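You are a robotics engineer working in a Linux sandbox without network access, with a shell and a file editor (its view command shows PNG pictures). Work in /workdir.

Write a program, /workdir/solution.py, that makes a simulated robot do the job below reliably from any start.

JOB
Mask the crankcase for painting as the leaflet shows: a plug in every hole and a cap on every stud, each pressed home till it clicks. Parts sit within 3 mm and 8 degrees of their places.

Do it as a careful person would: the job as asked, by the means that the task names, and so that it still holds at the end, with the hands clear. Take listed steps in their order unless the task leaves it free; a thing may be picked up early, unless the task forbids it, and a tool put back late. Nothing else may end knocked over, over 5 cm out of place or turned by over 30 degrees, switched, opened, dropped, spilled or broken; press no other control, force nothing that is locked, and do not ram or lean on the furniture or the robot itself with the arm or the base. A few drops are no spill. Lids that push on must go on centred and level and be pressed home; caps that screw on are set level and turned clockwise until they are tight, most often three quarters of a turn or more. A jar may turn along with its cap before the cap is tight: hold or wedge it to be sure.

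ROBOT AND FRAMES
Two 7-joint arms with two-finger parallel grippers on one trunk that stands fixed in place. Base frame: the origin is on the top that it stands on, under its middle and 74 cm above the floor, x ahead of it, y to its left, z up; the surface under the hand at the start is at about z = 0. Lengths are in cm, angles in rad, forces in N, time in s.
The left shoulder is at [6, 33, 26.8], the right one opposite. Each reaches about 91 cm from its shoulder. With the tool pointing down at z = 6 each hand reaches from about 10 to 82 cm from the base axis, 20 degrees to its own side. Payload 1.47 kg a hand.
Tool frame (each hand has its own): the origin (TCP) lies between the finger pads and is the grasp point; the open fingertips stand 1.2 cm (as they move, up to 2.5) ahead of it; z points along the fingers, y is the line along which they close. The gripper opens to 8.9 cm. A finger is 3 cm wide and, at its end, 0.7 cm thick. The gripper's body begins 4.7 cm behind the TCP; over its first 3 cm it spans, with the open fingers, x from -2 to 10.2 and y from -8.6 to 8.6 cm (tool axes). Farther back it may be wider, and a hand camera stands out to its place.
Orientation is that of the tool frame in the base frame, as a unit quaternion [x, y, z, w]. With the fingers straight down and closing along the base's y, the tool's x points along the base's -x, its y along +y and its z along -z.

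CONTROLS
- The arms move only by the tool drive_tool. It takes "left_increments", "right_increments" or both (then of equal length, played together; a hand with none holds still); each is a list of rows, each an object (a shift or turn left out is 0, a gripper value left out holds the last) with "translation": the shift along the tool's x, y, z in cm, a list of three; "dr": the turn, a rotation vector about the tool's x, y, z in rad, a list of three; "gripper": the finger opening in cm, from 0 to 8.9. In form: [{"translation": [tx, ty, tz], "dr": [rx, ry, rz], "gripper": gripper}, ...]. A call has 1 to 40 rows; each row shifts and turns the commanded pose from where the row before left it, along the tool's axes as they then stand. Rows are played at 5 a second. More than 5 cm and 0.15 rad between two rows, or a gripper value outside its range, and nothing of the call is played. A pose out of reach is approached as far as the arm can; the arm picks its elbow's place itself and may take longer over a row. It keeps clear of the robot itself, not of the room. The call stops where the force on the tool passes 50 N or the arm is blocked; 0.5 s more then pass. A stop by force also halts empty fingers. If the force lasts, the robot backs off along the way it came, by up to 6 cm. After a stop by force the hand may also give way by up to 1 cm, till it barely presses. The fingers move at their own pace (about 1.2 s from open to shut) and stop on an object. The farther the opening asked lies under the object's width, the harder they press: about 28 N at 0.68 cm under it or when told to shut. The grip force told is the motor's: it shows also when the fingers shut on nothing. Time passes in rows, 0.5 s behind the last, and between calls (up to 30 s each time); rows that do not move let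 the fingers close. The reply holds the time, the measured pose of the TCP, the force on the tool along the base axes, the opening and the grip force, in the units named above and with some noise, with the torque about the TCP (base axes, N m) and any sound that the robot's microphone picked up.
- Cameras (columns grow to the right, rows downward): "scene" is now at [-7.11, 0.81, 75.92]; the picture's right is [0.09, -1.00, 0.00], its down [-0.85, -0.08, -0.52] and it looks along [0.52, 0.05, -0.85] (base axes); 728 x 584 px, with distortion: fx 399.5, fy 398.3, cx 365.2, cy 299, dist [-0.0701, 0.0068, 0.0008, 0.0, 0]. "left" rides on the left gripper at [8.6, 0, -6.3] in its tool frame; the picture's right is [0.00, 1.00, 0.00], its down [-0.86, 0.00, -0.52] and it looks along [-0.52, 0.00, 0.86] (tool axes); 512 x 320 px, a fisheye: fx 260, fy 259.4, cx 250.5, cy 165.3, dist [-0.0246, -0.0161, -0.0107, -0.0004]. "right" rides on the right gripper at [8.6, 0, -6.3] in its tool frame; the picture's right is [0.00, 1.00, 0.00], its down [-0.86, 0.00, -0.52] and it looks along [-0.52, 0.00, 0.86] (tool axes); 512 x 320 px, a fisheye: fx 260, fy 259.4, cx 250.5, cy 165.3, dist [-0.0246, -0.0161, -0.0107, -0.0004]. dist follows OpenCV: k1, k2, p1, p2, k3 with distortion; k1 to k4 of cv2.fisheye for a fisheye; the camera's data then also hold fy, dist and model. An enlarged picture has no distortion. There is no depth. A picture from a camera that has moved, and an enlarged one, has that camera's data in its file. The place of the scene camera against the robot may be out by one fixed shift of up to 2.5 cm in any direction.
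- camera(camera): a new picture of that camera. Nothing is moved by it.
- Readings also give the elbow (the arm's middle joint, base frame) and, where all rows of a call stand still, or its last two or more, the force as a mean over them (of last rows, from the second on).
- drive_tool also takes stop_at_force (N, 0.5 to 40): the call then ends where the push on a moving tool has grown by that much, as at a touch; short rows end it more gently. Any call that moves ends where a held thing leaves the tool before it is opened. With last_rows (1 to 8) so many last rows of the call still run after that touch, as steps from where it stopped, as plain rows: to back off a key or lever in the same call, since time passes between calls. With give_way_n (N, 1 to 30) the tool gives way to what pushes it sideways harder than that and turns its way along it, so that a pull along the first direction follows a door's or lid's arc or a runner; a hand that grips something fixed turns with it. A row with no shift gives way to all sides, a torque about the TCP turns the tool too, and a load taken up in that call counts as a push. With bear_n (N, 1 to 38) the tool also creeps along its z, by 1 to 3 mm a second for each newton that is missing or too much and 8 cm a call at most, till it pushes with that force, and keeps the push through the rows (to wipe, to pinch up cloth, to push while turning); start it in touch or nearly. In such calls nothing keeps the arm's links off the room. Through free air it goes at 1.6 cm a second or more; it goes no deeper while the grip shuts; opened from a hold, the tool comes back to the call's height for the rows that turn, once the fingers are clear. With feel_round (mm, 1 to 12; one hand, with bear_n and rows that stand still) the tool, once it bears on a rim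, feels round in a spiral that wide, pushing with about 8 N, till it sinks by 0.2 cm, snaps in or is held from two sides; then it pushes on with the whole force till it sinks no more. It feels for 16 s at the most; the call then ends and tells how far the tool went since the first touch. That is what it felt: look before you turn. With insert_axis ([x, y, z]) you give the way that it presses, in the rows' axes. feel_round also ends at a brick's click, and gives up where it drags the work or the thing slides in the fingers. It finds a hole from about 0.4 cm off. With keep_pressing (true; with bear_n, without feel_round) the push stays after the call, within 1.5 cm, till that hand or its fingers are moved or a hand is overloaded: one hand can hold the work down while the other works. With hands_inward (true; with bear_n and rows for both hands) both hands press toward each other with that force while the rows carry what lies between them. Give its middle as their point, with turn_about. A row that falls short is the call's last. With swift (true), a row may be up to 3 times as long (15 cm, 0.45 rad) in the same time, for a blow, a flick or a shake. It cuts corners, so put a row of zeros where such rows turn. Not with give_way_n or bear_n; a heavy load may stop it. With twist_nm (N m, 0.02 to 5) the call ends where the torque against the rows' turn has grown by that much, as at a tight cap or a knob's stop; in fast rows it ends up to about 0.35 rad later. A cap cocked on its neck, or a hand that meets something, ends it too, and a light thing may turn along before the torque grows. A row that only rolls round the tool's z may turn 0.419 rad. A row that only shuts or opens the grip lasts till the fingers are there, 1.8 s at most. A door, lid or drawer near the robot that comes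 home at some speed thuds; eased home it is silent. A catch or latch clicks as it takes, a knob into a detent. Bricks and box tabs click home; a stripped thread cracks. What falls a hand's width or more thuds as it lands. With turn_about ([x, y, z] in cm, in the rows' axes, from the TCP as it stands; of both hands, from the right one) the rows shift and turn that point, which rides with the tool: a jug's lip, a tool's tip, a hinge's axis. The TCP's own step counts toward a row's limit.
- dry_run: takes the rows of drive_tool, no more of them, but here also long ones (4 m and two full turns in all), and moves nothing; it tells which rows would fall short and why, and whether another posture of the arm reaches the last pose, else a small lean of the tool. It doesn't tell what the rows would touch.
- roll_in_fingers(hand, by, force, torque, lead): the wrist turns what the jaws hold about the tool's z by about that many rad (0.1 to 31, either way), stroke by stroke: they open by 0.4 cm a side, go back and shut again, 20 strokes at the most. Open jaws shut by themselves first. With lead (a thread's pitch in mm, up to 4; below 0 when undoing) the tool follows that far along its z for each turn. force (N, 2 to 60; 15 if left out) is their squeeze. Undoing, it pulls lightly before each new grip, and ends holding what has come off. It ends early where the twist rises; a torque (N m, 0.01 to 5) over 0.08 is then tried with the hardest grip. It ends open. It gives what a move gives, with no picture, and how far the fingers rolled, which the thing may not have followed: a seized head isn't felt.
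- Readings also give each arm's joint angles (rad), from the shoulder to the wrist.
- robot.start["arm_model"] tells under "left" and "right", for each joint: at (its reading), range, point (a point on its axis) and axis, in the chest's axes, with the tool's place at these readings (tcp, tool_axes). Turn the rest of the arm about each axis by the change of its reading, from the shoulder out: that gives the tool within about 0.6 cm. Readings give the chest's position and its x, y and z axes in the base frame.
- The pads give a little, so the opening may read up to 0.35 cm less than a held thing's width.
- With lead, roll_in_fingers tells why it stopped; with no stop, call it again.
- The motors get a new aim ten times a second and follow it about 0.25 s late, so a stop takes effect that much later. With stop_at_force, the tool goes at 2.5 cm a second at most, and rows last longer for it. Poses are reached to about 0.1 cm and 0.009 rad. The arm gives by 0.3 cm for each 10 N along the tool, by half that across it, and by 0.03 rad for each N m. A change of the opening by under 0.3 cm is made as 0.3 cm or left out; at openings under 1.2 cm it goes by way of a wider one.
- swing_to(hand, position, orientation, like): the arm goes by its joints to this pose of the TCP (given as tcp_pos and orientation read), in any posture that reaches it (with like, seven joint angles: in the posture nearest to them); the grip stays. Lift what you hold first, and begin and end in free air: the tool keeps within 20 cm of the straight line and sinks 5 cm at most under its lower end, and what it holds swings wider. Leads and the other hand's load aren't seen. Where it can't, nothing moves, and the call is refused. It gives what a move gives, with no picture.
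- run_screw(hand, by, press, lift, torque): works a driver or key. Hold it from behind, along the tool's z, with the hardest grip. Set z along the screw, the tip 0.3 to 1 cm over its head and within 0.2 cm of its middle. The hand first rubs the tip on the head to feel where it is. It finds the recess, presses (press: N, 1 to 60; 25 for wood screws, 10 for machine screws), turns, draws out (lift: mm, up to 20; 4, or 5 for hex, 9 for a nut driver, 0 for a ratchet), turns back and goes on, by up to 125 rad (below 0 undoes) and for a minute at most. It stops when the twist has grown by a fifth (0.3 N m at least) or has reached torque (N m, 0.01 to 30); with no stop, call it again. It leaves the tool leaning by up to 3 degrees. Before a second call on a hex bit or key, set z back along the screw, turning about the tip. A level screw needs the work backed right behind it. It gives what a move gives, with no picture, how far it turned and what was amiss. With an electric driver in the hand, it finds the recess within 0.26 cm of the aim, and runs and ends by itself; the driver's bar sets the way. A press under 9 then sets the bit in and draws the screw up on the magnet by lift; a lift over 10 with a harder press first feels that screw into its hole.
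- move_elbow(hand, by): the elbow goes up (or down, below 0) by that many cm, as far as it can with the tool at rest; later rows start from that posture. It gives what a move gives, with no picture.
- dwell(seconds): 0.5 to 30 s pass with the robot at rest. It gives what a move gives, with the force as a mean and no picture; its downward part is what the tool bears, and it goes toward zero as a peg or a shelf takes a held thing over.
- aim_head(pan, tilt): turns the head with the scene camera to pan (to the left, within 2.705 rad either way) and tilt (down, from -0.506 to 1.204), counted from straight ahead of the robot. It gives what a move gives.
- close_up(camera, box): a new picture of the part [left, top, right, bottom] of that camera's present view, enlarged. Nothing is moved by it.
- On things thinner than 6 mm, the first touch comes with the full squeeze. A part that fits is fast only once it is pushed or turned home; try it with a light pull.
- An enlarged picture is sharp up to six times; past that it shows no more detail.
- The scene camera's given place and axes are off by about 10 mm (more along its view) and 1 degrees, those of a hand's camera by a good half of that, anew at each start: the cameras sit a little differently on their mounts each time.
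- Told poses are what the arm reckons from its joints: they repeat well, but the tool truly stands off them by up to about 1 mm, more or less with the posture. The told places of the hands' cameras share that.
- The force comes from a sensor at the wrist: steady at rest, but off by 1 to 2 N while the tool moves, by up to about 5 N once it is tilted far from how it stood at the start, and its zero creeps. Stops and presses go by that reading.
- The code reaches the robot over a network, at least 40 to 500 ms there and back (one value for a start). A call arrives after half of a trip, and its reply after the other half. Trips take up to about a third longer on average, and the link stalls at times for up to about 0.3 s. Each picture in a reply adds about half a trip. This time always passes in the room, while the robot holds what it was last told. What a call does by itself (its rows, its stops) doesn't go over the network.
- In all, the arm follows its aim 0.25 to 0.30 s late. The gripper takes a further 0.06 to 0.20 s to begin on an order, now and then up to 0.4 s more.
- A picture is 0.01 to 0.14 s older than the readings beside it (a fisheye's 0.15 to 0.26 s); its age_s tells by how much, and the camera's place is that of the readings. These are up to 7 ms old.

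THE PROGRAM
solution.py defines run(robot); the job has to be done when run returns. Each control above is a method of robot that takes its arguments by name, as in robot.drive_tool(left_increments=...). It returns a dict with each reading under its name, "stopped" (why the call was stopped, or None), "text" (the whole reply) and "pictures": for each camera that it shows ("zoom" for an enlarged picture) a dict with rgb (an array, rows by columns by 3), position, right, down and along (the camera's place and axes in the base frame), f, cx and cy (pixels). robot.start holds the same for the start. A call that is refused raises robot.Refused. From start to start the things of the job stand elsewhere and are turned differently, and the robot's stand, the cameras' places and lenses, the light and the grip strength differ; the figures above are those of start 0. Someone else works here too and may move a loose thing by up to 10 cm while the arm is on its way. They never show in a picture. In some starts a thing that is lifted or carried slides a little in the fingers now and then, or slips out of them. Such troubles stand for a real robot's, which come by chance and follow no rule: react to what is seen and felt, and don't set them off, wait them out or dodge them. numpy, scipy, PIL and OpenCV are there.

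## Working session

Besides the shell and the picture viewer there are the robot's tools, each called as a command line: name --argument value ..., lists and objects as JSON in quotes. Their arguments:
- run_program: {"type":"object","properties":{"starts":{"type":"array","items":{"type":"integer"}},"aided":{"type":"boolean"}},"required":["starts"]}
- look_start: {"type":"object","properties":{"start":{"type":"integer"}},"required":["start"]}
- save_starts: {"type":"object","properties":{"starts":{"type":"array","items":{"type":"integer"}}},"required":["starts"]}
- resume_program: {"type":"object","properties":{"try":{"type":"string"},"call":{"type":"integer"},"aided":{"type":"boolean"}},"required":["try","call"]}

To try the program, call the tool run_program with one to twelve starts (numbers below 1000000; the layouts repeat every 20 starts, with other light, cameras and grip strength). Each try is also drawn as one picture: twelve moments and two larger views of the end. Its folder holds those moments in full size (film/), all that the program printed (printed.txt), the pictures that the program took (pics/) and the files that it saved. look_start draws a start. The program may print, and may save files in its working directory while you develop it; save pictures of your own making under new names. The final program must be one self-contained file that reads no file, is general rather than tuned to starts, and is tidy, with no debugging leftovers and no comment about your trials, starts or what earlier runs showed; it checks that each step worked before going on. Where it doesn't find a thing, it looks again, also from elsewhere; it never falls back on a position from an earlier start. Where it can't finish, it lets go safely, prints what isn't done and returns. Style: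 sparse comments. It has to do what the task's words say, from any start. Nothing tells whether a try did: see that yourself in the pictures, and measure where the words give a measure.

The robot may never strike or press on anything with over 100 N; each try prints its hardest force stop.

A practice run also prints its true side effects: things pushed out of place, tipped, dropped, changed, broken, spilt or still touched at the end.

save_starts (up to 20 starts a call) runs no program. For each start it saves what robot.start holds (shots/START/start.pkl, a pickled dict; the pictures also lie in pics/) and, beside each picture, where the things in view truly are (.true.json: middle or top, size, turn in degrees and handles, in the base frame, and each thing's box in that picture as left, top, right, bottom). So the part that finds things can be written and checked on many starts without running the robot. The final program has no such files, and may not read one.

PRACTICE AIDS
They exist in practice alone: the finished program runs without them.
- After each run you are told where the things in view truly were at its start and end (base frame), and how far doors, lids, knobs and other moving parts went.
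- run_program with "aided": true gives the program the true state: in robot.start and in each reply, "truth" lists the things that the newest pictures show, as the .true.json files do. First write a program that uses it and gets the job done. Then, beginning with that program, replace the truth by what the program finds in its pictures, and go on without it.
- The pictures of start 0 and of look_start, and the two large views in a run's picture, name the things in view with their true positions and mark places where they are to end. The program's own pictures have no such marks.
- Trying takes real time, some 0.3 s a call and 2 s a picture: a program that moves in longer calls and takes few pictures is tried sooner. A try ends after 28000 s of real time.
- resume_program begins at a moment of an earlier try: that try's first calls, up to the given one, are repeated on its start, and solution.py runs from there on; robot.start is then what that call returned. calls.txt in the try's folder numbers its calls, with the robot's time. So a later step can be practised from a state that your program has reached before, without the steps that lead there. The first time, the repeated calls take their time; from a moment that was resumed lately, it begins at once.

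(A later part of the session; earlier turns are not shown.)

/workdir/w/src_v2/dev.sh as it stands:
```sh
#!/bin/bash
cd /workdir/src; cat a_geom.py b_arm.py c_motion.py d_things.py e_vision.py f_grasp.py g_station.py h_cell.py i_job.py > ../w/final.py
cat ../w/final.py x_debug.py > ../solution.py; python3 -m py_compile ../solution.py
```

```bash
cd /workdir/runs; grep -v travel 021_start32/log.txt | grep -B16 -A16 "heard: pop" | cut -c1-200; echo; grep -v travel 021_start26/log.txt | grep -B24 -A3 "fill_one TROUBLE" | cut -c1-200
```

```text
      cost 3.34 ang 38 G [-1.41  0.    1.74] w 1.4/2.6 tool [ 29.71 -29.19   4.08] z [-0.39  0.69 -0.61] q [-0.6   0.08  0.25  2.56  0.54  1.32 -2.79] 
      cost 2.75 ang 38 G [-1.41  0.    1.74] w 1.4/1.9 tool [26.51 -5.67  6.93] z [-0.16  0.59 -0.79] q [ 0.43 -0.33  0.25  2.82  1.18  0.74  1.03]
[491 368]   drive r 2 {} [ 36.66 -26.21  10.9 ] F [0.4 0.3 0.2] w 2.55 0.1  
[495 369]   single fit small plug [ 28.79 -27.57   1.9 ] tilt 90 az 119 e 0.008 moved [-0.04  0.08  0.  ]
[496 370]   drive r 2 {'stop_at_force': 8} [ 29.62 -29.05   6.06] F [0.4 0.8 0.5] w 2.55 0.1  
[497 370]   drive r 7 {'stop_at_force': 5} [ 29.65 -29.07   4.12] F [0.3 0.4 0.1] w 2.55 0.0  
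[498 371]   drive r 2 {} [ 29.64 -29.07   4.11] F [0.4 0.3 0.2] w 1.33 27.4  
[499 372]   drive r 2 {'stop_at_force': 9} [ 29.61 -29.08   6.05] F [ 0.1  0.4 -0.2] w 1.33 28.0  
[500 372]   drive r 2 {} [ 29.63 -29.08   8.58] F [ 0.3  0.3 -0.3] w 1.33 28.0  
[500 372] insert level [26.52 -5.71  6.87]
[504 377]   drive r 3 {'stop_at_force': 6} [26.51 -5.69  8.19] F [0.2 0.3 0. ] w 1.39 27.7  
[505 380]   drive r 16 {'stop_at_force': 6} [26.55 -5.66  6.91] F [ 1.2 -0.2  4.8] w 1.39 28.0  
[506 380]   drive r 1 {} [26.59 -5.66  6.88] F [-2.1 -0.2 12.7] w 1.39 28.4  
[507 381]   drive r 1 {} [26.66 -5.64  6.86] F [-1.  -2.3 18.1] w 1.39 27.9  
[508 382]   drive r 1 {} [26.64 -5.68  6.76] F [-1.4 -1.3 20.2] w 1.39 28.6  ['heard: snap']
[509 383]   drive r 2 {} [26.63 -5.68  6.76] F [0.4 0.6 0.2] w 1.87 0.0  
[510 383]   drive r 2 {} [26.39 -5.82  7.89] F [0.5 0.2 0.1] w 1.87 0.1  ['heard: pop']
[511 383]   drive r 2 {} [26.42 -5.8  10.43] F [ 0.4  0.2 -0.1] w 1.87 0.1  ['heard: snap']
[516 387] FOLLOW 0.002 0.003 -0.001 
[516 387] survey 0.3s st(26.0,-23.8) st(43.2,-18.8) st(45.7,11.3) wi(37.0,-23.5) la(28.4,-35.8) st(39.0,-34.3) la(31.4,-15.7) me(34.5,35.8) me(44.7,33.8)
[516 387] ==== fill medium plug clock 849.3
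[523 392] inspect left [44.74 33.82  2.1 ] 0.9s medium plug [44.15 33.61  2.6 ] tilt 0 az 0 e 0.02
[523 393] plan  0.9s 
      cost 0.38 ang 0 G [0.   0.   1.21] w 1.5/2.7 tool [44.15 33.61  5.21] z [ 0.  0. -1.] q [-0.26 -0.07  0.25  2.54  0.03  0.67 -0.3 ] 
      cost 0.22 ang 0 G [0.   0.   1.21] w 1.5/2.7 tool [28.64  0.04  7.91] z [ 0.  0. -1.] q [ 0.72 -0.08  0.25  2.45  0.03  0.77 -0.36]
[524 394]   drive l 2 {} [40.68 40.51 10.67] F [-0.4  0.8 -0.4] w 2.58 0.0  
[527 395]   single fit medium plug [44.1  33.63  2.6 ] tilt 0 az 0 e 0.005 moved [-0.05  0.02  0.  ]
[528 396]   drive l 2 {'stop_at_force': 8} [44.09 33.59  7.22] F [-0.2  0.8 -0.1] w 2.58 0.0  
[529 397]   drive l 8 {'stop_at_force': 5} [44.1  33.58  5.16] F [ 0.   0.6 -0.2] w 2.58 0.0  
[530 398]   drive l 2 {} [44.11 33.58  5.17] F [-0.1  0.7  0.1] w 1.43 28.0  
[531 398]   drive l 2 {'stop_at_force': 9} [44.1  33.57  7.19] F [-0.2  0.7 -0.6] w 1.43 27.9  
[532 399]   drive l 2 {} [44.09 33.57  9.64] F [-0.3  0.5 -0.7] w 1.43 28.5  
[532 399] insert level [28.65  0.02  7.87]

      cost 2.04 ang 90 G [-0.85  0.    1.96] w 1.4/2.6 tool [ 47.88 -33.32   3.86] z [ 0.  0. -1.] q [-0.26  0.08  0.25  2.42 -0.03  0.65 -2.08]
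[87 71]   drive r 2 {} [46.45 17.25 12.25] F [-0.1  0.  -0.1] w 2.6 0.0  
[90 72]   single fit small plug [49.85  9.51  1.9 ] tilt 90 az 30 e 0.005 moved [-0.03  0.    0.  ]
[91 73]   drive r 2 {'stop_at_force': 8} [49.54  9.28  5.87] F [ 0.1  0.3 -0.2] w 2.6 0.1  
[92 73]   drive r 8 {'stop_at_force': 5} [49.52  9.26  3.82] F [ 0.2  0.1 -0.1] w 2.6 0.1  
[93 74]   drive r 2 {} [49.53  9.27  3.84] F [0.  0.2 0. ] w 1.32 27.5  
[94 75]   drive r 2 {'stop_at_force': 9} [49.51  9.32  5.88] F [ 0.2  0.1 -0.1] w 1.32 27.8  
[95 76]   drive r 2 {} [49.49  9.26  8.37] F [ 0.   0.4 -0.2] w 1.32 27.7  
[99 80]   drive r 3 {'stop_at_force': 4} [ 47.89 -33.3    4.85] F [0.2 0.2 0. ] w 1.32 27.4  
[100 82]   drive r 12 {'stop_at_force': 3} [ 47.89 -33.35   3.81] F [0.3 0.3 0.1] w 1.32 28.0 stopped in row 12 (right hand): the force on the tool changed by as much as 
[101 83]   drive r 2 {} [ 47.89 -33.35   3.8 ] F [ 0.   0.1 -0.1] w 2.6 0.0  
[102 83]   drive r 2 {} [ 47.93 -33.33   5.8 ] F [0.1 0.1 0.1] w 2.6 0.0  
[103 83]   drive r 2 {} [ 47.92 -33.32   8.29] F [ 0.2  0.2 -0.3] w 2.6 0.1  
[110 87] inspect right [ 47.68 -33.01   1.87] 0.8s small plug [ 47.64 -33.04   1.99] tilt 90 az 120 e 0.009
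[110 88] plan  1.0s 
      cost 2.59 ang 45 G [-1.15  0.    2.01] w 1.4/2.6 tool [ 48.59 -34.64   4.22] z [-0.36  0.61 -0.71] q [-0.52  0.51  0.25  1.87  0.4   1.39 -2.56] 
      cost 1.01 ang 45 G [-1.15  0.    2.01] w 1.4/2.6 tool [ 42.39 -15.55   7.01] z [-0.61  0.35 -0.71] q [-0.05  0.41  0.25  1.94  0.4   1.44  0.55]
[111 89]   drive r 2 {} [ 47.94 -32.81   9.85] F [ 0.1  0.3 -0.2] w 2.6 0.0  
[115 91]   single fit small plug [ 47.64 -32.99   1.99] tilt 90 az 120 e 0.005 moved [-0.    0.05  0.  ]
[116 92]   drive r 2 {'stop_at_force': 8} [ 48.62 -34.57   6.25] F [ 0.   0.8 -0.3] w 2.6 0.0  
[117 92]   drive r 8 {'stop_at_force': 5} [ 48.61 -34.54   4.21] F [-0.2  0.9 -0.2] w 2.6 0.0  
[118 93]   drive r 2 {} [ 48.6  -34.54   4.21] F [ 0.   1.1 -0.3] w 1.32 27.8  
[119 93]   drive r 2 {'stop_at_force': 9} [ 48.55 -34.54   6.25] F [-0.2  1.1 -0.4] w 1.32 28.0  
[120 94]   drive r 2 {} [ 48.57 -34.54   8.76] F [-0.1  0.8 -0.5] w 0.0 20.2 stopped in row 2 (right hand): the held thing left the tool; the commanded  
[120 94] fill_one TROUBLE the small plug slipped in the fingers
[121 94]   drive r 2 {} [ 48.58 -34.54   8.75] F [-0.2  0.9 -0.4] w 3.0 0.0  
[128 99] FOLLOW -0.000 0.001 0.000 
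[128 99] survey 0.3s st(48.8,-26.0) st(35.9,-41.0) wi(42.2,-42.9) st(48.5,-19.6) st(49.2,-11.2) sm(37.6,33.2) sm(46.2,26.4) sm(49.1,18.4) sm(41.5,25.9) me(31.8,36.3) sm(48.1,-33.9) la(40.8,-35.2) sm(3
--
[721 554] FOLLOW 0.009 0.007 0.001 
[721 554] survey 0.3s st(48.8,-26.0) st(48.5,-19.5) st(35.9,-41.0) st(49.2,-11.2) wi(42.2,-42.9)
[721 554] ==== fill wide plug clock 1203.7
[728 560] inspect right [ 42.19 -42.89   0.9 ] 0.9s wide plug [ 42.05 -42.81   1.52] tilt 3 az -23 e 0.016 
      stud cap [ 36.15 -41.47   1.49] tilt 45 az 168 e 0.049
[728 561] plan  0.4s 
      cost 0.71 ang 7 G [0.8  0.   1.21] w 1.5/2.7 tool [ 41.31 -42.53   4.19] z [-0.07  0.02 -1.  ] q [-0.02 -0.05 -0.25  2.54 -0.01  0.73  0.09] 
      cost 0.21 ang 7 G [0.8  0.   1.21] w 1.5/2.7 tool [37.05  3.1   8.01] z [-0.09 -0.09 -0.99] q [ 0.62  0.25  0.25  2.03 -0.06  1.01  0.12]
[729 561]   drive r 2 {} [ 42.23 -43.16   8.93] F [0.  0.2 0. ] w 2.68 0.0  
[732 563]   single fit wide plug [ 42.1  -42.82   1.52] tilt 3 az -24 e 0.027 moved [ 0.06 -0.01 -0.  ]
[733 564]   drive r 2 {'stop_at_force': 8} [ 41.35 -42.55   6.24] F [0.  0.2 0. ] w 2.68 0.1  
[734 564]   drive r 7 {'stop_at_force': 5} [ 41.36 -42.53   4.19] F [-0.1  0.4  0. ] w 2.68 0.1  
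[735 565]   drive r 2 {} [ 41.38 -42.54   4.21] F [0.  0.1 0.3] w 1.4 28.1  
[736 566]   drive r 2 {'stop_at_force': 9} [ 41.38 -42.56   6.26] F [-0.1  0.2 -0.1] w 1.4 27.9  
[737 566]   drive r 2 {} [ 41.38 -42.52   8.72] F [ 0.   0.2 -0.4] w 1.4 27.8  
[737 566] insert level [37.06  3.12  8.03]
[741 571]   drive r 3 {'stop_at_force': 6} [37.02  3.13  9.31] F [-0.2  0.   0. ] w 1.48 28.2  
[742 572]   drive r 15 {'stop_at_force': 6} [37.16  3.19  8.72] F [0.6 0.4 1.7] w 1.48 27.7 stopped in row 11 (right hand): the force on the tool changed by as much as 
[743 573]   drive r 1 {} [37.14  3.18  8.69] F [0.8 0.4 5.1] w 1.48 28.0  
[744 574]   drive r 1 {} [37.14  3.2   8.67] F [-0.5 -0.9  9.4] w 1.48 28.2  
[745 575]   drive r 1 {} [37.1   3.2   8.72] F [2.1 2.6 0.4] w 1.48 28.3  
[746 588]   drive r 4 {'bear_n': 10, 'feel_round': 4} [37.19  2.89  8.61] F [ 0.6 -1.1  8. ] w 1.48 28.1  ['the right tool went since the first touch: [0.07, -0.28, -0.05]']
[747 589]   drive r 3 {} [36.87  3.14 12.05] F [ 0.2  0.1 -0.1] w 1.48 27.6  
[747 589] insert TROUBLE the wide plug does not find its seat
[747 589] fill_one TROUBLE the wide plug does not find its seat
[750 592]   drive r 3 {'stop_at_force': 4} [ 41.4  -42.55   5.22] F [ 0.1  0.2 -0.1] w 1.48 27.6  
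[751 593]   drive r 12 {'stop_at_force': 3} [ 41.41 -42.57   4.65] F [-0.1  0.1  0.4] w 1.48 28.1 stopped in row 8 (right hand): the force on the tool changed by as much as  
[752 593]   drive r 2 {} [ 41.41 -42.57   4.65] F [-0.1  0.1 -0.1] w 2.68 0.0  
```

```bash
cd /workdir/runs; for n in 27 38 25 29 22; do echo "#### $n"; grep -v "travel\|drive\|cost " 021_start$n/log.txt | grep -B4 -A4 "fill_one TROUBLE" | cut -c1-220; done; cat 01[5-9]*/log.txt 02*/log.txt | grep -o "heard[^']*" | sort | uniq -c
```

```text
#### 27
[85 68] plan  0.0s none
[85 68] slide plan 0.0s None
[85 71] plan ROUGH 1.1s 
[89 74]   single fit small plug [45.6   2.65  1.9 ] tilt 90 az -23 e 0.102 moved [ 1.92 -0.74  0.  ]
[89 74] fill_one TROUBLE the small plug has been moved
[95 77] FOLLOW -0.004 -0.006 0.000 
[95 78] survey 0.3s st(35.4,-42.4) st(32.1,-39.7) st(38.5,-24.0) wi(47.3,-35.3) st(43.9,-3.7) sm(46.9,24.6) sm(27.3,27.7) me(29.0,36.6) sm(34.2,29.2) la(32.1,-32.6) sm(37.1,25.6) sm(43.5,18.3) sm(46.7,3.7) la(36.5,-19.1)
[95 78] ==== fill small plug clock 124.5
[103 82] inspect right [46.66  3.66  2.1 ] 0.8s small plug [46.92  3.56  1.9 ] tilt 90 az -24 e 0.014
--
[494 350] FOLLOW 0.009 0.005 -0.001 
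[494 350] survey 0.3s st(35.4,-42.4) st(32.1,-39.7) wi(47.3,-35.3) st(38.5,-24.0) st(43.9,-3.7) me(29.0,36.6) la(32.1,-32.6) la(36.5,-19.1) me(46.7,30.5) wi(48.8,-34.9)
[494 350] ==== fill small plug clock 732.7
[529 368] inspect TROUBLE it is not where it seemed to be
[529 368] fill_one TROUBLE it is not where it seemed to be
[536 372] FOLLOW -0.003 -0.001 0.000 
[536 372] survey 0.3s st(35.4,-42.4) st(32.1,-39.7) st(38.5,-24.0) wi(47.3,-35.3) st(43.9,-3.7) me(29.0,36.6) la(32.1,-32.6) la(36.5,-19.1) me(46.7,30.5) wi(48.8,-34.9)
[536 372] ==== fill small plug clock 780.7
[568 390] inspect right [39.94  9.2   2.1 ] 0.7s small plug [39.92  8.62  1.9 ] tilt 90 az -92 e 0.034
--
[887 618] inspect right [ 35.36 -42.44   0.9 ] 0.9s stud cap [ 35.41 -42.46   0.75] tilt 90 az -87 e 0.014 
      stud cap [ 32.12 -39.76   0.75] tilt 90 az 125 e 0.007
[887 620] plan  0.9s 
[893 622]   single fit stud cap [ 35.34 -42.43   0.75] tilt 90 az -87 e 0.004 moved [-0.07  0.02  0.  ]
[898 626] fill_one TROUBLE the stud cap slipped in the fingers
[899 626]    swing_to stopped (right hand): the held thing left the tool; the commanded pose is now the measured one ['stopped (right hand): the held thing left the tool; the commanded pose is now the measured one']
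[905 629] FOLLOW 0.004 0.003 0.001 
[905 629] survey 0.3s st(32.1,-39.7) st(38.5,-24.0) st(44.0,-3.7) st(35.2,-39.7)
[905 629] ==== fill stud cap clock 1312.2
#### 38
[633 455] FOLLOW 0.004 0.003 0.000 
[633 455] survey 0.3s st(46.5,-11.9) st(35.6,-41.9) st(43.4,-39.4) wi(30.0,-28.0) st(43.5,-10.4)
[633 455] ==== fill wide plug clock 987.0
[642 464] inspect TROUBLE it is not where it seemed to be
[642 464] fill_one TROUBLE it is not where it seemed to be
[647 468] FOLLOW 0.000 0.000 -0.000 
[647 468] survey 0.3s st(46.5,-11.9) st(35.6,-41.9) st(43.4,-39.4) wi(30.0,-28.0) st(43.5,-10.4)
[647 468] ==== fill wide plug clock 1009.0
[656 473] inspect TROUBLE it is not where it seemed to be
[656 473] fill_one TROUBLE it is not where it seemed to be
[661 476] FOLLOW -0.000 -0.000 0.000 
[661 477] survey 0.4s st(46.5,-11.9) st(43.4,-39.4) st(35.6,-41.9) wi(30.0,-28.0) st(43.5,-10.4)
[661 477] ==== fill wide plug clock 1028.6
[670 482] inspect left [ 30.02 -28.03   2.1 ] 0.9s wide plug [ 30.04 -27.85   2.6 ] tilt 0 az 0 e 0.011
#### 25
[148 106] plan  0.0s none
[148 107] plan  0.4s none
[148 107] slide plan 0.0s None
[148 111] plan ROUGH 0.7s none
[148 111] fill_one TROUBLE the small plug is hemmed in
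[154 115] FOLLOW 0.006 -0.011 0.000 
[154 115] survey 0.3s st(28.2,-36.0) st(45.5,-29.1) st(43.2,-18.1) st(32.8,-18.4) wi(42.8,-34.6) sm(36.6,33.4) sm(28.2,30.6) la(28.5,-22.5) sm(31.8,31.9) la(35.8,-24.3) sm(28.3,14.9) sm(44.0,22.6) me(42.0,33.4) me(46.2,2
[154 115] ==== fill small plug clock 209.4
[163 120] inspect right [44.51 12.08  2.1 ] 0.8s small plug [44.81 12.24  1.9 ] tilt 90 az 26 e 0.009
#### 29
[741 499] inspect right [ 35.7  -49.26   0.9 ] 0.7s stud cap [ 35.68 -49.29   0.75] tilt 90 az -11 e 0.012
[741 499] plan  0.0s none
[741 500] plan  0.3s 
[745 502]   single fit stud cap [ 35.68 -49.24   0.75] tilt 90 az -12 e 0.005 moved [0.   0.05 0.  ]
[752 506] fill_one TROUBLE the fingers did not get the stud cap
[757 508] FOLLOW -0.000 0.001 -0.000 
[757 509] survey 0.3s st(45.3,-43.1) st(31.4,-28.6) st(45.9,-14.6) st(36.2,-50.5)
[757 509] ==== fill stud cap clock 1020.0
[768 514]   single fit stud cap [ 45.25 -43.2    1.95] tilt 90 az 27 e 0.003 moved [-0.08 -0.03  0.  ]
--
[823 553]   single fit stud cap [ 31.47 -28.61   1.95] tilt 90 az 85 e 0.006 moved [0.01 0.04 0.  ]
[828 557] insert level [27.74 -7.05  7.56]
[829 557]    swing_to stopped (right hand): the held thing left the tool; the commanded pose is now the measured one ['stopped (right hand): the held thing left the tool; the commanded pose is now the measured one']
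[829 557] insert TROUBLE stopped (right hand): the held thing left the tool; the commanded pose is now the measured one
[829 557] fill_one TROUBLE stopped (right hand): the held thing left the tool; the commanded pose is now the measured one
[835 560] FOLLOW -0.007 -0.000 0.000 
[835 560] survey 0.3s st(29.8,-33.7) st(45.9,-14.6) st(36.2,-50.5)
[835 560] ==== fill stud cap clock 1123.3
[847 567]   single fit stud cap [ 29.82 -33.72   1.95] tilt 90 az 172 e 0.004 moved [-0.06  0.    0.  ]
#### 22
[267 197] inspect left [26.1  14.56  2.1 ] 0.6s small plug [26.18 14.62  1.9 ] tilt 90 az 37 e 0.011
[267 197] plan  0.0s none
[267 198] plan  0.6s 
[273 201]   single fit small plug [26.16 14.59  1.9 ] tilt 90 az 37 e 0.008 moved [-0.02 -0.04  0.  ]
[279 204] fill_one TROUBLE the fingers did not get the small plug
[284 207] FOLLOW 0.001 -0.002 -0.002 
[284 207] survey 0.3s st(37.4,-34.6) st(34.4,-22.6) st(41.9,-24.7) st(46.5,-23.1) wi(37.7,-40.7) sm(30.0,30.9) la(45.6,-35.8) sm(30.5,27.7) sm(42.5,26.3) me(37.9,36.2) sm(21.0,17.3) sm(45.6,33.9) la(30.1,-20.5) me(26.9,2
[284 207] ==== fill small plug clock 428.5
[293 212] inspect left [20.96 17.28  2.1 ] 0.7s small plug [21.03 17.34  1.9 ] tilt 90 az 32 e 0.009
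      1 heard: pop
    506 heard: snap
      1 heard: thud
```

```bash
cd /workdir/w; python3 show.py 021_start38 4 400 3 642- 642 656- 656; cp m.png m1.png; grep -A14 "^\[494 .*fill" ../runs/021_start27/log.txt | cut -c1-120;  python3 show.py 021_start27 4 400 0 494- 529-- 529- 529; cp m.png m2.png; python3 show.py 021_start27 4 400 0 536- 568-- 568- 568;python3 -c "
import cv2,numpy as np
cv2.imwrite('m.png',np.vstack([cv2.imread('m1.png'),cv2.imread('m2.png'),cv2.imread('m.png')]))"
```

```text
[494 350] ==== fill small plug clock 732.7
[504 355]   travel r [ 45.52 -37.66  21.23] 0.0s
[508 357]   travel r [ 34.41 -34.97  19.23] 0.0s
[512 359]   travel r [ 19.62 -35.07  48.76] 0.0s
[514 360]   travel l [46.05 11.2  21.45] 0.0s
[518 362]   travel l [19.67 35.03 48.7 ] 0.0s
[522 364]   travel r [47.37 10.58 10.6 ] 0.0s
[527 367]   travel r [46.56 12.75 10.49] 0.0s
[529 368] inspect TROUBLE it is not where it seemed to be
[529 368] fill_one TROUBLE it is not where it seemed to be
[533 370]   travel r [ 19.75 -35.08  48.74] 0.0s
[536 372] FOLLOW -0.003 -0.001 0.000 
[536 372] survey 0.3s st(35.4,-42.4) st(32.1,-39.7) st(38.5,-24.0) wi(47.3,-35.3) st(43.9,-3.7) me(29.0,36.6) la(32.1,-3
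[536 372] ==== fill small plug clock 780.7
[546 377]   travel r [ 46.46 -37.66  21.32] 0.0s
```

View /workdir/w/m.png

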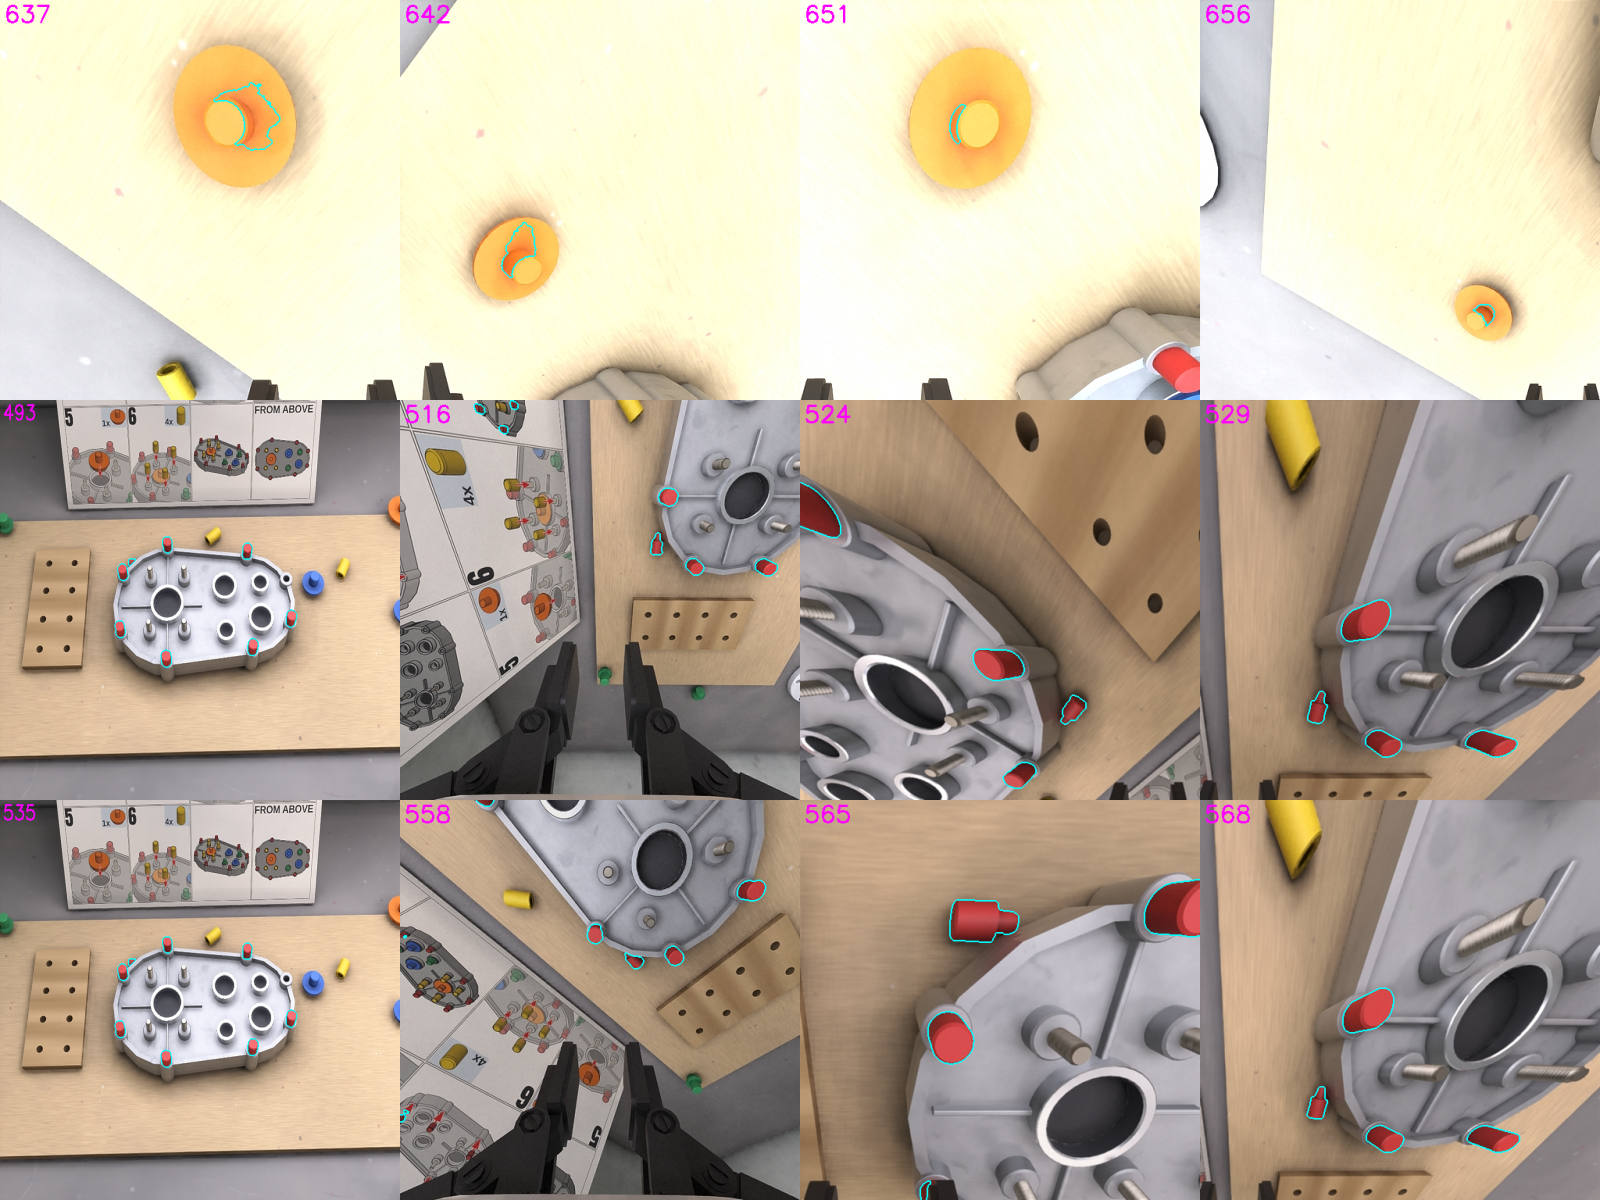

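```bash
cd /workdir; cat dev.sh; wc -l src/*; cat src/a_geom.py src/b_arm.py src/c_motion.py
```

```text
  106 src/a_geom.py
  104 src/b_arm.py
  186 src/c_motion.py
   93 src/d_things.py
    3 src/dev.sh
  291 src/e_vision.py
  160 src/f_grasp.py
   40 src/g_station.py
  258 src/h_cell.py
  286 src/i_job.py
    2 src/mk.sh
   21 src/x1.py
   10 src/x2.py
   38 src/x3.py
   26 src/x_base.py
  109 src/x_debug.py
 1733 total
"""Masks a crankcase: plugs in its holes and caps on its studs, in the leaflet's order."""
from functools import cache

import cv2
import numpy as np
from scipy.ndimage import gaussian_filter, map_coordinates
from scipy.optimize import least_squares
from scipy.spatial.transform import Rotation

# Lengths are in cm, poses are 4x4 matrices in the base frame.
X, Y, Z = np.eye(3)
BOARD_TOP = 1.2
BOSS_TOP = 4.8


class Trouble(Exception):
    """A step did not work; the job may go on with another try."""


def unit(v):
    v = np.asarray(v, float)
    return v / np.maximum(np.linalg.norm(v, axis=-1, keepdims=True), 1e-9)


def pose(position=(0, 0, 0), turn=(0, 0, 0)):
    T = np.eye(4)
    T[:3, :3] = Rotation.from_rotvec(turn).as_matrix()
    T[:3, 3] = position
    return T


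def frame(position, z, x):
    z = unit(z)
    y = unit(np.cross(z, x))
    T = np.eye(4)
    T[:3] = np.column_stack([np.cross(y, z), y, z, position])
    return T


def apply(T, points):
    return points @ np.swapaxes(T[..., :3, :3], -1, -2) + (T[:3, 3] if T.ndim == 2 else T[..., None, :3, 3])


def inverse(T):
    return np.linalg.inv(T)


def raised(T, height):
    return pose(Z * height) @ T


def rotvec(T):
    return Rotation.from_matrix(T[..., :3, :3]).as_rotvec()


def angle_between(a, b):
    return np.arccos(np.clip((unit(a) * unit(b)).sum(-1), -1, 1))


def heading(angle):
    return np.array([np.cos(angle), np.sin(angle), 0.0])


def grid(*axes):
    return np.stack(np.meshgrid(*axes, indexing='ij'), -1).reshape(-1, len(axes))


def beyond(a, b):
    """Distance from a region, given the signed distances from two bounds that cross."""
    return np.hypot(np.maximum(a, 0), np.maximum(b, 0)) + np.minimum(np.maximum(a, b), 0)


class Solid:
    """A prism from z0 to z1 in the frame T; plan gives the signed distance from its cross-section."""

    def __init__(self, T, plan, z0, z1):
        self.T, self.plan, self.z0, self.z1 = T, plan, z0, z1

    def distance(self, points):
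        x, y, z = np.moveaxis((points - self.T[:3, 3]) @ self.T[:3, :3], -1, 0)
        return beyond(self.plan(x, y), np.maximum(self.z0 - z, z - self.z1))


def box(T, low, high):
    return Solid(T, lambda x, y: beyond(np.maximum(low[0] - x, x - high[0]), np.maximum(low[1] - y, y - high[1])),
                 low[2], high[2])


def cylinder(T, radius, z0, z1, bore=-1e3):
    return Solid(T, lambda x, y: np.maximum(np.hypot(x, y) - radius, bore - np.hypot(x, y)), z0, z1)


def clearance(solids, centres, radii, limit=3.0):
    """The least gap between the solids and each set of balls; centres is (sets, balls, 3)."""
    if not len(centres):
        return np.zeros(0)
    middles = (centres.max(0) + centres.min(0)) / 2
    reach = np.linalg.norm(centres.max(0) - middles, axis=1) + radii + limit
    gaps = np.full(len(centres), limit)
    for solid in solids:
        near = solid.distance(middles) < reach
        if near.any():
            gaps = np.minimum(gaps, (solid.distance(centres[:, near]) - radii[near]).min(1))
    return gaps


# The right arm as balls (link, x, y, z, radius) about its shoulder, all joints at zero; the left is its mirror image.
ARM_BALLS = np.array([
    (0, 0, 0, -22, 7), (0, 0, 0, -14, 6), (1, 0, 0, -7, 5.5), (1, 0, 0, 0, 5.8), (2, 0, 7.5, 0, 5.7),
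    (2, 0, 7.5, 6, 5.5), (2, 0, 7.5, 11.5, 5.7), (2, 0, 0, 11.5, 5.5), (2, 0, 0, 17, 5.2), (3, 0, 1, 23, 5),
    (3, 2.5, 2.5, 27, 5), (3, 5.25, 2.5, 29.3, 5.5), (3, 5.25, -2.5, 29.3, 5.2), (4, 5.25, -6.7, 29.3, 5.7),
    (4, 1.5, -6.5, 34, 5.4), (4, -2.5, -6.5, 39, 5.4), (4, -2.5, 0.5, 38.5, 5.4), (4, -2.5, 0, 44, 5.2),
    (4, -2.5, -3.5, 45, 5), (5, -2.5, 0, 50, 5), (5, -2.5, -4.5, 54.5, 3.8), (5, -2.5, -6.5, 59, 3.6),
    (5, -2.5, -5, 63.55, 4.8), (6, -2.5, 1.5, 63.55, 5.2), (6, -10.1, 0.5, 63, 5.4), (6, -10.1, 0, 69.5, 4.6)])
# The gripper's body, camera and fittings as balls (x, y, z, radius) in the tool frame.
BODY_BALLS = np.array(
    [(x, y, -5.8, 1.25) for x in (-1.3, 1.3) for y in (-4.1, -1.4, 1.4, 4.1)]
    + [(0, y, z, r) for y in (-2.2, 2.2) for z, r in ((-8.3, 3.4), (-12.3, 3.9))]
    + [(9, 0, -8.2, 2.6), (6, 0, -10.5, 1.3), (-4.2, 0, -9.6, 2), (-4.2, 0, -11.2, 2), (0, -5.5, -16.5, 1.5)])
PAD = 1.5


def fingertip(width):
    return np.sqrt(30.25 - (width / 2 - 0.9) ** 2) - 2.99


def hand_balls(width, fine=False):
    """The hand at this opening as (x, y, z, radius); fine gives the fingers as points of their surface."""
    tip, y = fingertip(width), width / 2
    corner = np.array([0, np.interp(width, (0, 3.2, 8.9), (4.7, 6, 8)),
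                       np.interp(width, (0, 3.2, 8.9), (-4, -4.8, -7)), 1.25])
    joint = np.array([0, y + 1.1, tip - 4.6, 1.15])
    side = [joint + (corner - joint) * s for s in (0, 0.33, 0.67, 1)] + [(corner + (0, 4, -9, 1.25)) / 2]
    if fine:
        xs = np.linspace(-1.55, 1.55, 9)
        side += [*grid(xs, (y, y + 0.35, y + 0.7), [tip], [0]),
                 *grid(xs[::2], (y, y + 0.7), tip - np.array([0.4, 0.8, 1.3, 1.9, 2.6, 3.4, 4.2]), [0]),
                 *grid((-0.85, 0, 0.85), [y + 1.35], tip - np.array([0.9, 1.6, 2.4, 3.2]), [0])]
    else:
        side += [*grid((-0.8, 0.8), [y + 0.5], tip - np.array([0.7, 2, 3.3]), [1.1])]
    return np.vstack([side, np.array(side) * (1, -1, 1, 1), BODY_BALLS])


class Arm:
    """Kinematics and body of one arm; joint angles come as rows, many postures at once."""

    def __init__(self, start, side):
        model, axes = start['arm_model'][side], np.array(start['chest axes'])
        self.side, self.sign = side, 1 if side == 'right' else -1
        self.at, self.limits = np.array(model['at']), np.array(model['range']) + (0.12, -0.12)
        self.points = np.array(model['point']) @ axes + start['chest position']
        self.axes = unit(np.array(model['axis']) @ axes)
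        tool_axes = np.array(model['tool_axes']) @ axes
        self.tool_at = frame(np.array(model['tcp']) @ axes + start['chest position'], tool_axes[2], tool_axes[0])
        self.twists = np.zeros((7, 4, 4))
        self.twists[:, :3, :3] = np.cross(np.eye(3), self.axes[:, None])
        self.twists[:, :3, 3] = np.cross(self.points, self.axes)
        self.link = ARM_BALLS[:, 0].astype(int)
        upright = np.c_[ARM_BALLS[:, 1:4] * (1, self.sign, 1) + self.points[0], np.ones(len(self.link))]
        self.centres = inverse(self.links(np.zeros((1, 7)))[0, self.link]) @ upright[..., None]

    def links(self, q):
        angle = (q - self.at)[..., None, None]
        steps = np.eye(4) + np.sin(angle) * self.twists + (1 - np.cos(angle)) * (self.twists @ self.twists)
        chain = [np.broadcast_to(np.eye(4), (len(q), 4, 4))]
        for i in range(7):
            chain.append(chain[-1] @ steps[:, i])
        return np.stack(chain, 1)

    def tool(self, q):
        return self.links(q)[:, 7] @ self.tool_at

    def balls(self, q, hand):
        links = self.links(q)
        arm = (links[:, self.link] @ self.centres)[..., :3, 0]
        centres = np.concatenate([arm, apply(links[:, 7] @ self.tool_at, hand[:, :3])], 1)
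        return centres, np.r_[ARM_BALLS[:, 4], hand[:, 3]]

    def solve(self, targets, q, steps=25):
        """Postures for the targets from the guesses q, the third joint kept; also which of them are valid."""
        q = np.array(q, float)
        for _ in range(steps):
            links = self.links(q)
            tools = links[:, 7] @ self.tool_at
            error = np.c_[(targets[:, :3, 3] - tools[:, :3, 3]) / 30, rotvec(targets @ inverse(tools))]
            if np.abs(error).max() < 1e-5:
                break
            axes = (links[:, :7, :3, :3] @ self.axes[..., None])[..., 0]
            pivots = (links[:, :7, :3, :3] @ self.points[..., None])[..., 0] + links[:, :7, :3, 3]
            J = np.concatenate([np.cross(axes, tools[:, None, :3, 3] - pivots) / 30, axes], 2)
            J[:, 2] = 0
            change = (J @ np.linalg.solve(J.transpose(0, 2, 1) @ J + 1e-3 * np.eye(6), error[..., None]))[..., 0]
            q += change * np.minimum(1, 0.6 / np.maximum(np.abs(change).max(1, keepdims=True), 1e-9))
        q = (q + np.pi) % (2 * np.pi) - np.pi
        inside = ((q > self.limits[:, 0]) & (q < self.limits[:, 1])).all(1)
        return q, inside & (np.abs(error).max(1) < 1e-3) & (q[:, 3] > 0.6) & (q[:, 3] < 2.95) & (q[:, 5] > 0.2)

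    def postures(self, targets):
        """Valid postures for the targets, with the index of the target of each."""
        rows = grid(np.arange(len(targets)), (-1.2, -0.7, -0.25, 0.25, 0.7), (-1.6, 0, 1.6))
        index = rows[:, 0].astype(int)
        away = targets[index, :3, 3] - 20 * targets[index, :3, 2] - self.points[0]
        q = np.tile([0, -0.1, 0, 1.8, 0, 1.2, 0], (len(rows), 1))
        q[:, 0] = self.sign * np.arctan2(away[:, 1], away[:, 0]) - rows[:, 1]
        q[:, 2], q[:, 4] = rows[:, 1], rows[:, 2]
        q, valid = self.solve(targets[index], q)
        _, first = np.unique(np.c_[index, q.round(1)][valid], axis=0, return_index=True)
        return q[valid][first], index[valid][first]


class Hand(Arm):
    """One arm with its planning and its moves."""

    def __init__(self, job, side):
        super().__init__(job.robot.start, side)
        self.job, self.robot = job, job.robot
        self.rng = np.random.default_rng(1)
        self.aim = self.pose
        self.held, self.load = None, np.zeros((0, 4))
        self.lens = self.robot.camera(camera=side)['pictures'][side]
        self.seat = inverse(self.pose) @ frame(self.lens['position'], self.lens['along'], self.lens['right'])
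        self.mount, self.case = np.eye(4), None

    def reading(self, name):
        return np.array(self.job.state[f'{self.side}_{name}'])

    @property
    def q(self):
        return self.reading('joint angles')

    @property
    def force(self):
        return self.reading('ft_force')

    @property
    def width(self):
        return float(np.clip(self.reading('grip_width'), 0, 8.9))

    @property
    def pose(self):
        return pose(self.reading('tcp_pos'), Rotation.from_quat(self.reading('orientation')).as_rotvec())

    def hold(self, part):
        """Notes the part in the fingers, with its pose in the tool frame, or None."""
        self.held = part
        self.load = np.array([(*part.middle, np.hypot(part.kind.radius, 1))] if part else np.zeros((0, 4)))

    def shape(self):
        return np.vstack([hand_balls(self.width), self.load])

    def room(self, q, hand=None, solids=None):
        """The least gap of each posture to the room, the other arm and itself."""
        centres, radii = self.balls(q, self.shape() if hand is None else hand)
        link = np.r_[self.link, np.full(len(radii) - len(self.link), 7)]
        other = self.job.other(self)
        others, other_radii = other.balls(other.q[None], other.shape())
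        solids = self.job.solids() if solids is None else solids
        gaps = [clearance(solids, centres[:, link > 1], radii[link > 1])]
        for a, b, rb in ((link > 1, others, other_radii + 2), (link > 4, centres[:, link < 3], radii[link < 3]),
                         (link == 7, centres[:, link == 4], radii[link == 4])):
            squares = ((centres[:, a] ** 2).sum(2)[:, :, None] + (b ** 2).sum(2)[:, None]
                       - 2 * centres[:, a] @ b.transpose(0, 2, 1))
            gaps.append((np.sqrt(np.maximum(squares, 0)) - radii[a, None] - rb).min((1, 2)))
        return np.minimum.reduce(gaps)

    def strain(self, q, travel=0.12):
        """How awkward each posture is."""
        edge = np.minimum(q - self.limits[:, 0], self.limits[:, 1] - q).min(1)
        return (3 * np.maximum(0.35 - edge, 0) + 4 * np.maximum(0.5 - q[:, 5], 0) + 0.3 * np.abs(q[:, 2])
                + 2 * np.maximum(1 - q[:, 3], 0) + 0.15 * np.abs(q[:, 4]) + travel * np.abs(q - self.q).sum(1))

    def route(self, goal, direct=True):
        """Postures that lead to the goal through free air, or None."""
        start, solids = self.q, self.job.solids()
        ends = self.room(np.array([start, goal]), solids=solids)

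        def advance(a, b):
            """The posture up to which the way from a to b is free."""
            q = np.linspace(a, b, int(np.abs(a - b).max() / 0.04) + 3)
            need = np.minimum.reduce([np.full(len(q), 2.0), ends[0] - 0.15 + 4 * np.abs(q - start).max(1),
                                      ends[1] - 0.15 + 4 * np.abs(q - goal).max(1)])
            for first in range(0, len(q), 20):
                blocked = np.flatnonzero(self.room(q[first:first + 20], solids=solids) < need[first:first + 20])
                if len(blocked):
                    return q[max(first + blocked[0] - 3, 0)]
            return b

        def nearest(tree, q):
            return min(tree, key=lambda path: np.abs(path[-1] - q).sum())

        if direct and advance(start, goal) is goal:
            return [goal]
        trees = [[[start]], [[goal]]]
        for n in range(500):
            near, far = trees[n % 2], trees[1 - n % 2]
            share = self.rng.uniform(0, 1, 7 if n % 4 > 1 else 1)
            via = np.clip(start + (goal - start) * share + self.rng.normal(0, 0.12 + n / 600, 7), *self.limits.T)
            via[5] = max(via[5], 0.4)
            path = nearest(near, via)
            via = advance(path[-1], via)
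            if np.abs(via - path[-1]).max() < 0.1:
                continue
            near.append(path + [via])
            back = nearest(far, via)
            if advance(back[-1], via) is via:
                whole = (near[-1] + back[::-1])[::-1 if n % 2 else 1]
                short = [0] if direct else [0, 1]
                while short[-1] < len(whole) - 1:
                    short.append(next(i for i in range(len(whole) - 1, short[-1], -1)
                                      if i == short[-1] + 1 or advance(whole[short[-1]], whole[i]) is whole[i]))
                return [whole[i] for i in short[1:]]
        return None

    def travel(self, goal, path=None):
        for attempt in range(5):
            path = path or self.route(goal, attempt < 2)
            if path is None:
                raise Trouble('no free way')
            if all(self.swing(q) for q in path):
                return
            path = None
        raise Trouble('the arm does not follow its way')

    def swing(self, goal):
        """Goes straight by the joints, in short stages; tells whether the arm kept to them."""
        start = self.q
        stages = int(np.ceil((np.abs(goal - start) / (0.6, 0.5, 0.6, 0.6, 0.9, 0.8, 1.6)).max() + 1e-6))
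        for q in np.linspace(start, goal, stages + 1)[1:]:
            target = self.tool(q[None])[0]
            try:
                self.job.note(self.robot.swing_to(hand=self.side, position=target[:3, 3].tolist(), like=q.tolist(),
                                                  orientation=Rotation.from_matrix(target[:3, :3]).as_quat().tolist()))
            except self.robot.Refused:
                return False
            self.aim = target
            if self.job.state['stopped']:
                self.aim = self.pose
                raise Trouble(self.job.state['stopped'])
            planned, real = self.balls(np.array([q, self.q]), self.load[:0])[0][:, self.link > 2]
            if np.abs(planned - real).max() > 3:
                return False
        return True

    def reach(self, targets, costs=0.0, margin=1.5):
        """Goes to the best of these poses; gives its index."""
        targets = np.array(targets)
        q, index = self.postures(targets)
        if len(q):
            gaps = self.room(q)
            cost = self.strain(q) + (np.zeros(len(targets)) + costs)[index] + 0.5 * (3 - gaps)
            for i in [i for i in np.argsort(cost) if gaps[i] > margin][:4]:
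                path = self.route(q[i])
                if path:
                    self.travel(q[i], path)
                    return index[i]
        raise Trouble('out of reach')

    def drive(self, rows, **options):
        try:
            self.job.note(self.robot.drive_tool(**{f'{self.side}_increments': rows}, **options))
        except self.robot.Refused as refusal:
            self.aim = self.pose
            raise Trouble(refusal) from None
        if self.job.state['stopped'] or 'bear_n' in options:
            self.aim = self.pose
        return self.job.state

    def line(self, target, step=1.5, slow=0.0, **options):
        """Moves the tool straight to the target, the last slow cm gently; gives why it stopped, if it did."""
        change = inverse(self.aim) @ target
        shift, turn = change[:3, 3], rotvec(change)
        length = np.linalg.norm(shift)
        share = max(1 - slow / max(length, 1e-6), 0) if slow else 1
        fast = int(np.ceil(share * max(length / step, np.linalg.norm(turn) / 0.1, 1e-6)))
        gentle = int(np.ceil((1 - share) * max(length, np.linalg.norm(turn) * 2) / 0.1))
        marks = np.r_[np.linspace(0, share, min(fast, 12) + 1), np.linspace(share, 1, min(gentle, 28) + 1)[1:]]
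        rows = [{'translation': (shift @ pose(turn=turn * a)[:3, :3] * (b - a)).tolist(), 'dr': (turn * (b - a)).tolist()}
                for a, b in zip(marks, marks[1:])]
        self.aim = target.copy()
        return self.drive(rows, **options)['stopped']

    def grip(self, opening):
        self.drive([{'gripper': float(np.clip(opening, 0, 8.9))}, {}])

    def look(self, point, size):
        """A view by the hand's camera of about that many cm round the point."""
        self.job.note(self.robot.dwell(seconds=0.5))
        return close_up(self.robot, self.side, self.lens, self.pose @ self.seat, self.mount, point, size)

    def sighting(self, point, distance, yaw, ahead=0.3, aside=0.0, lean=0.0):
        """The pose from which the camera sees the point at these angles from the tool's z."""
        T = frame(point, -Z, heading(yaw)) @ pose(turn=Y * lean)
        ray = unit([-np.tan(ahead), np.tan(aside), 1])
        return T @ pose(-distance * ray - self.seat[:3, 3])

cat: dev.sh: No such file or directory
```

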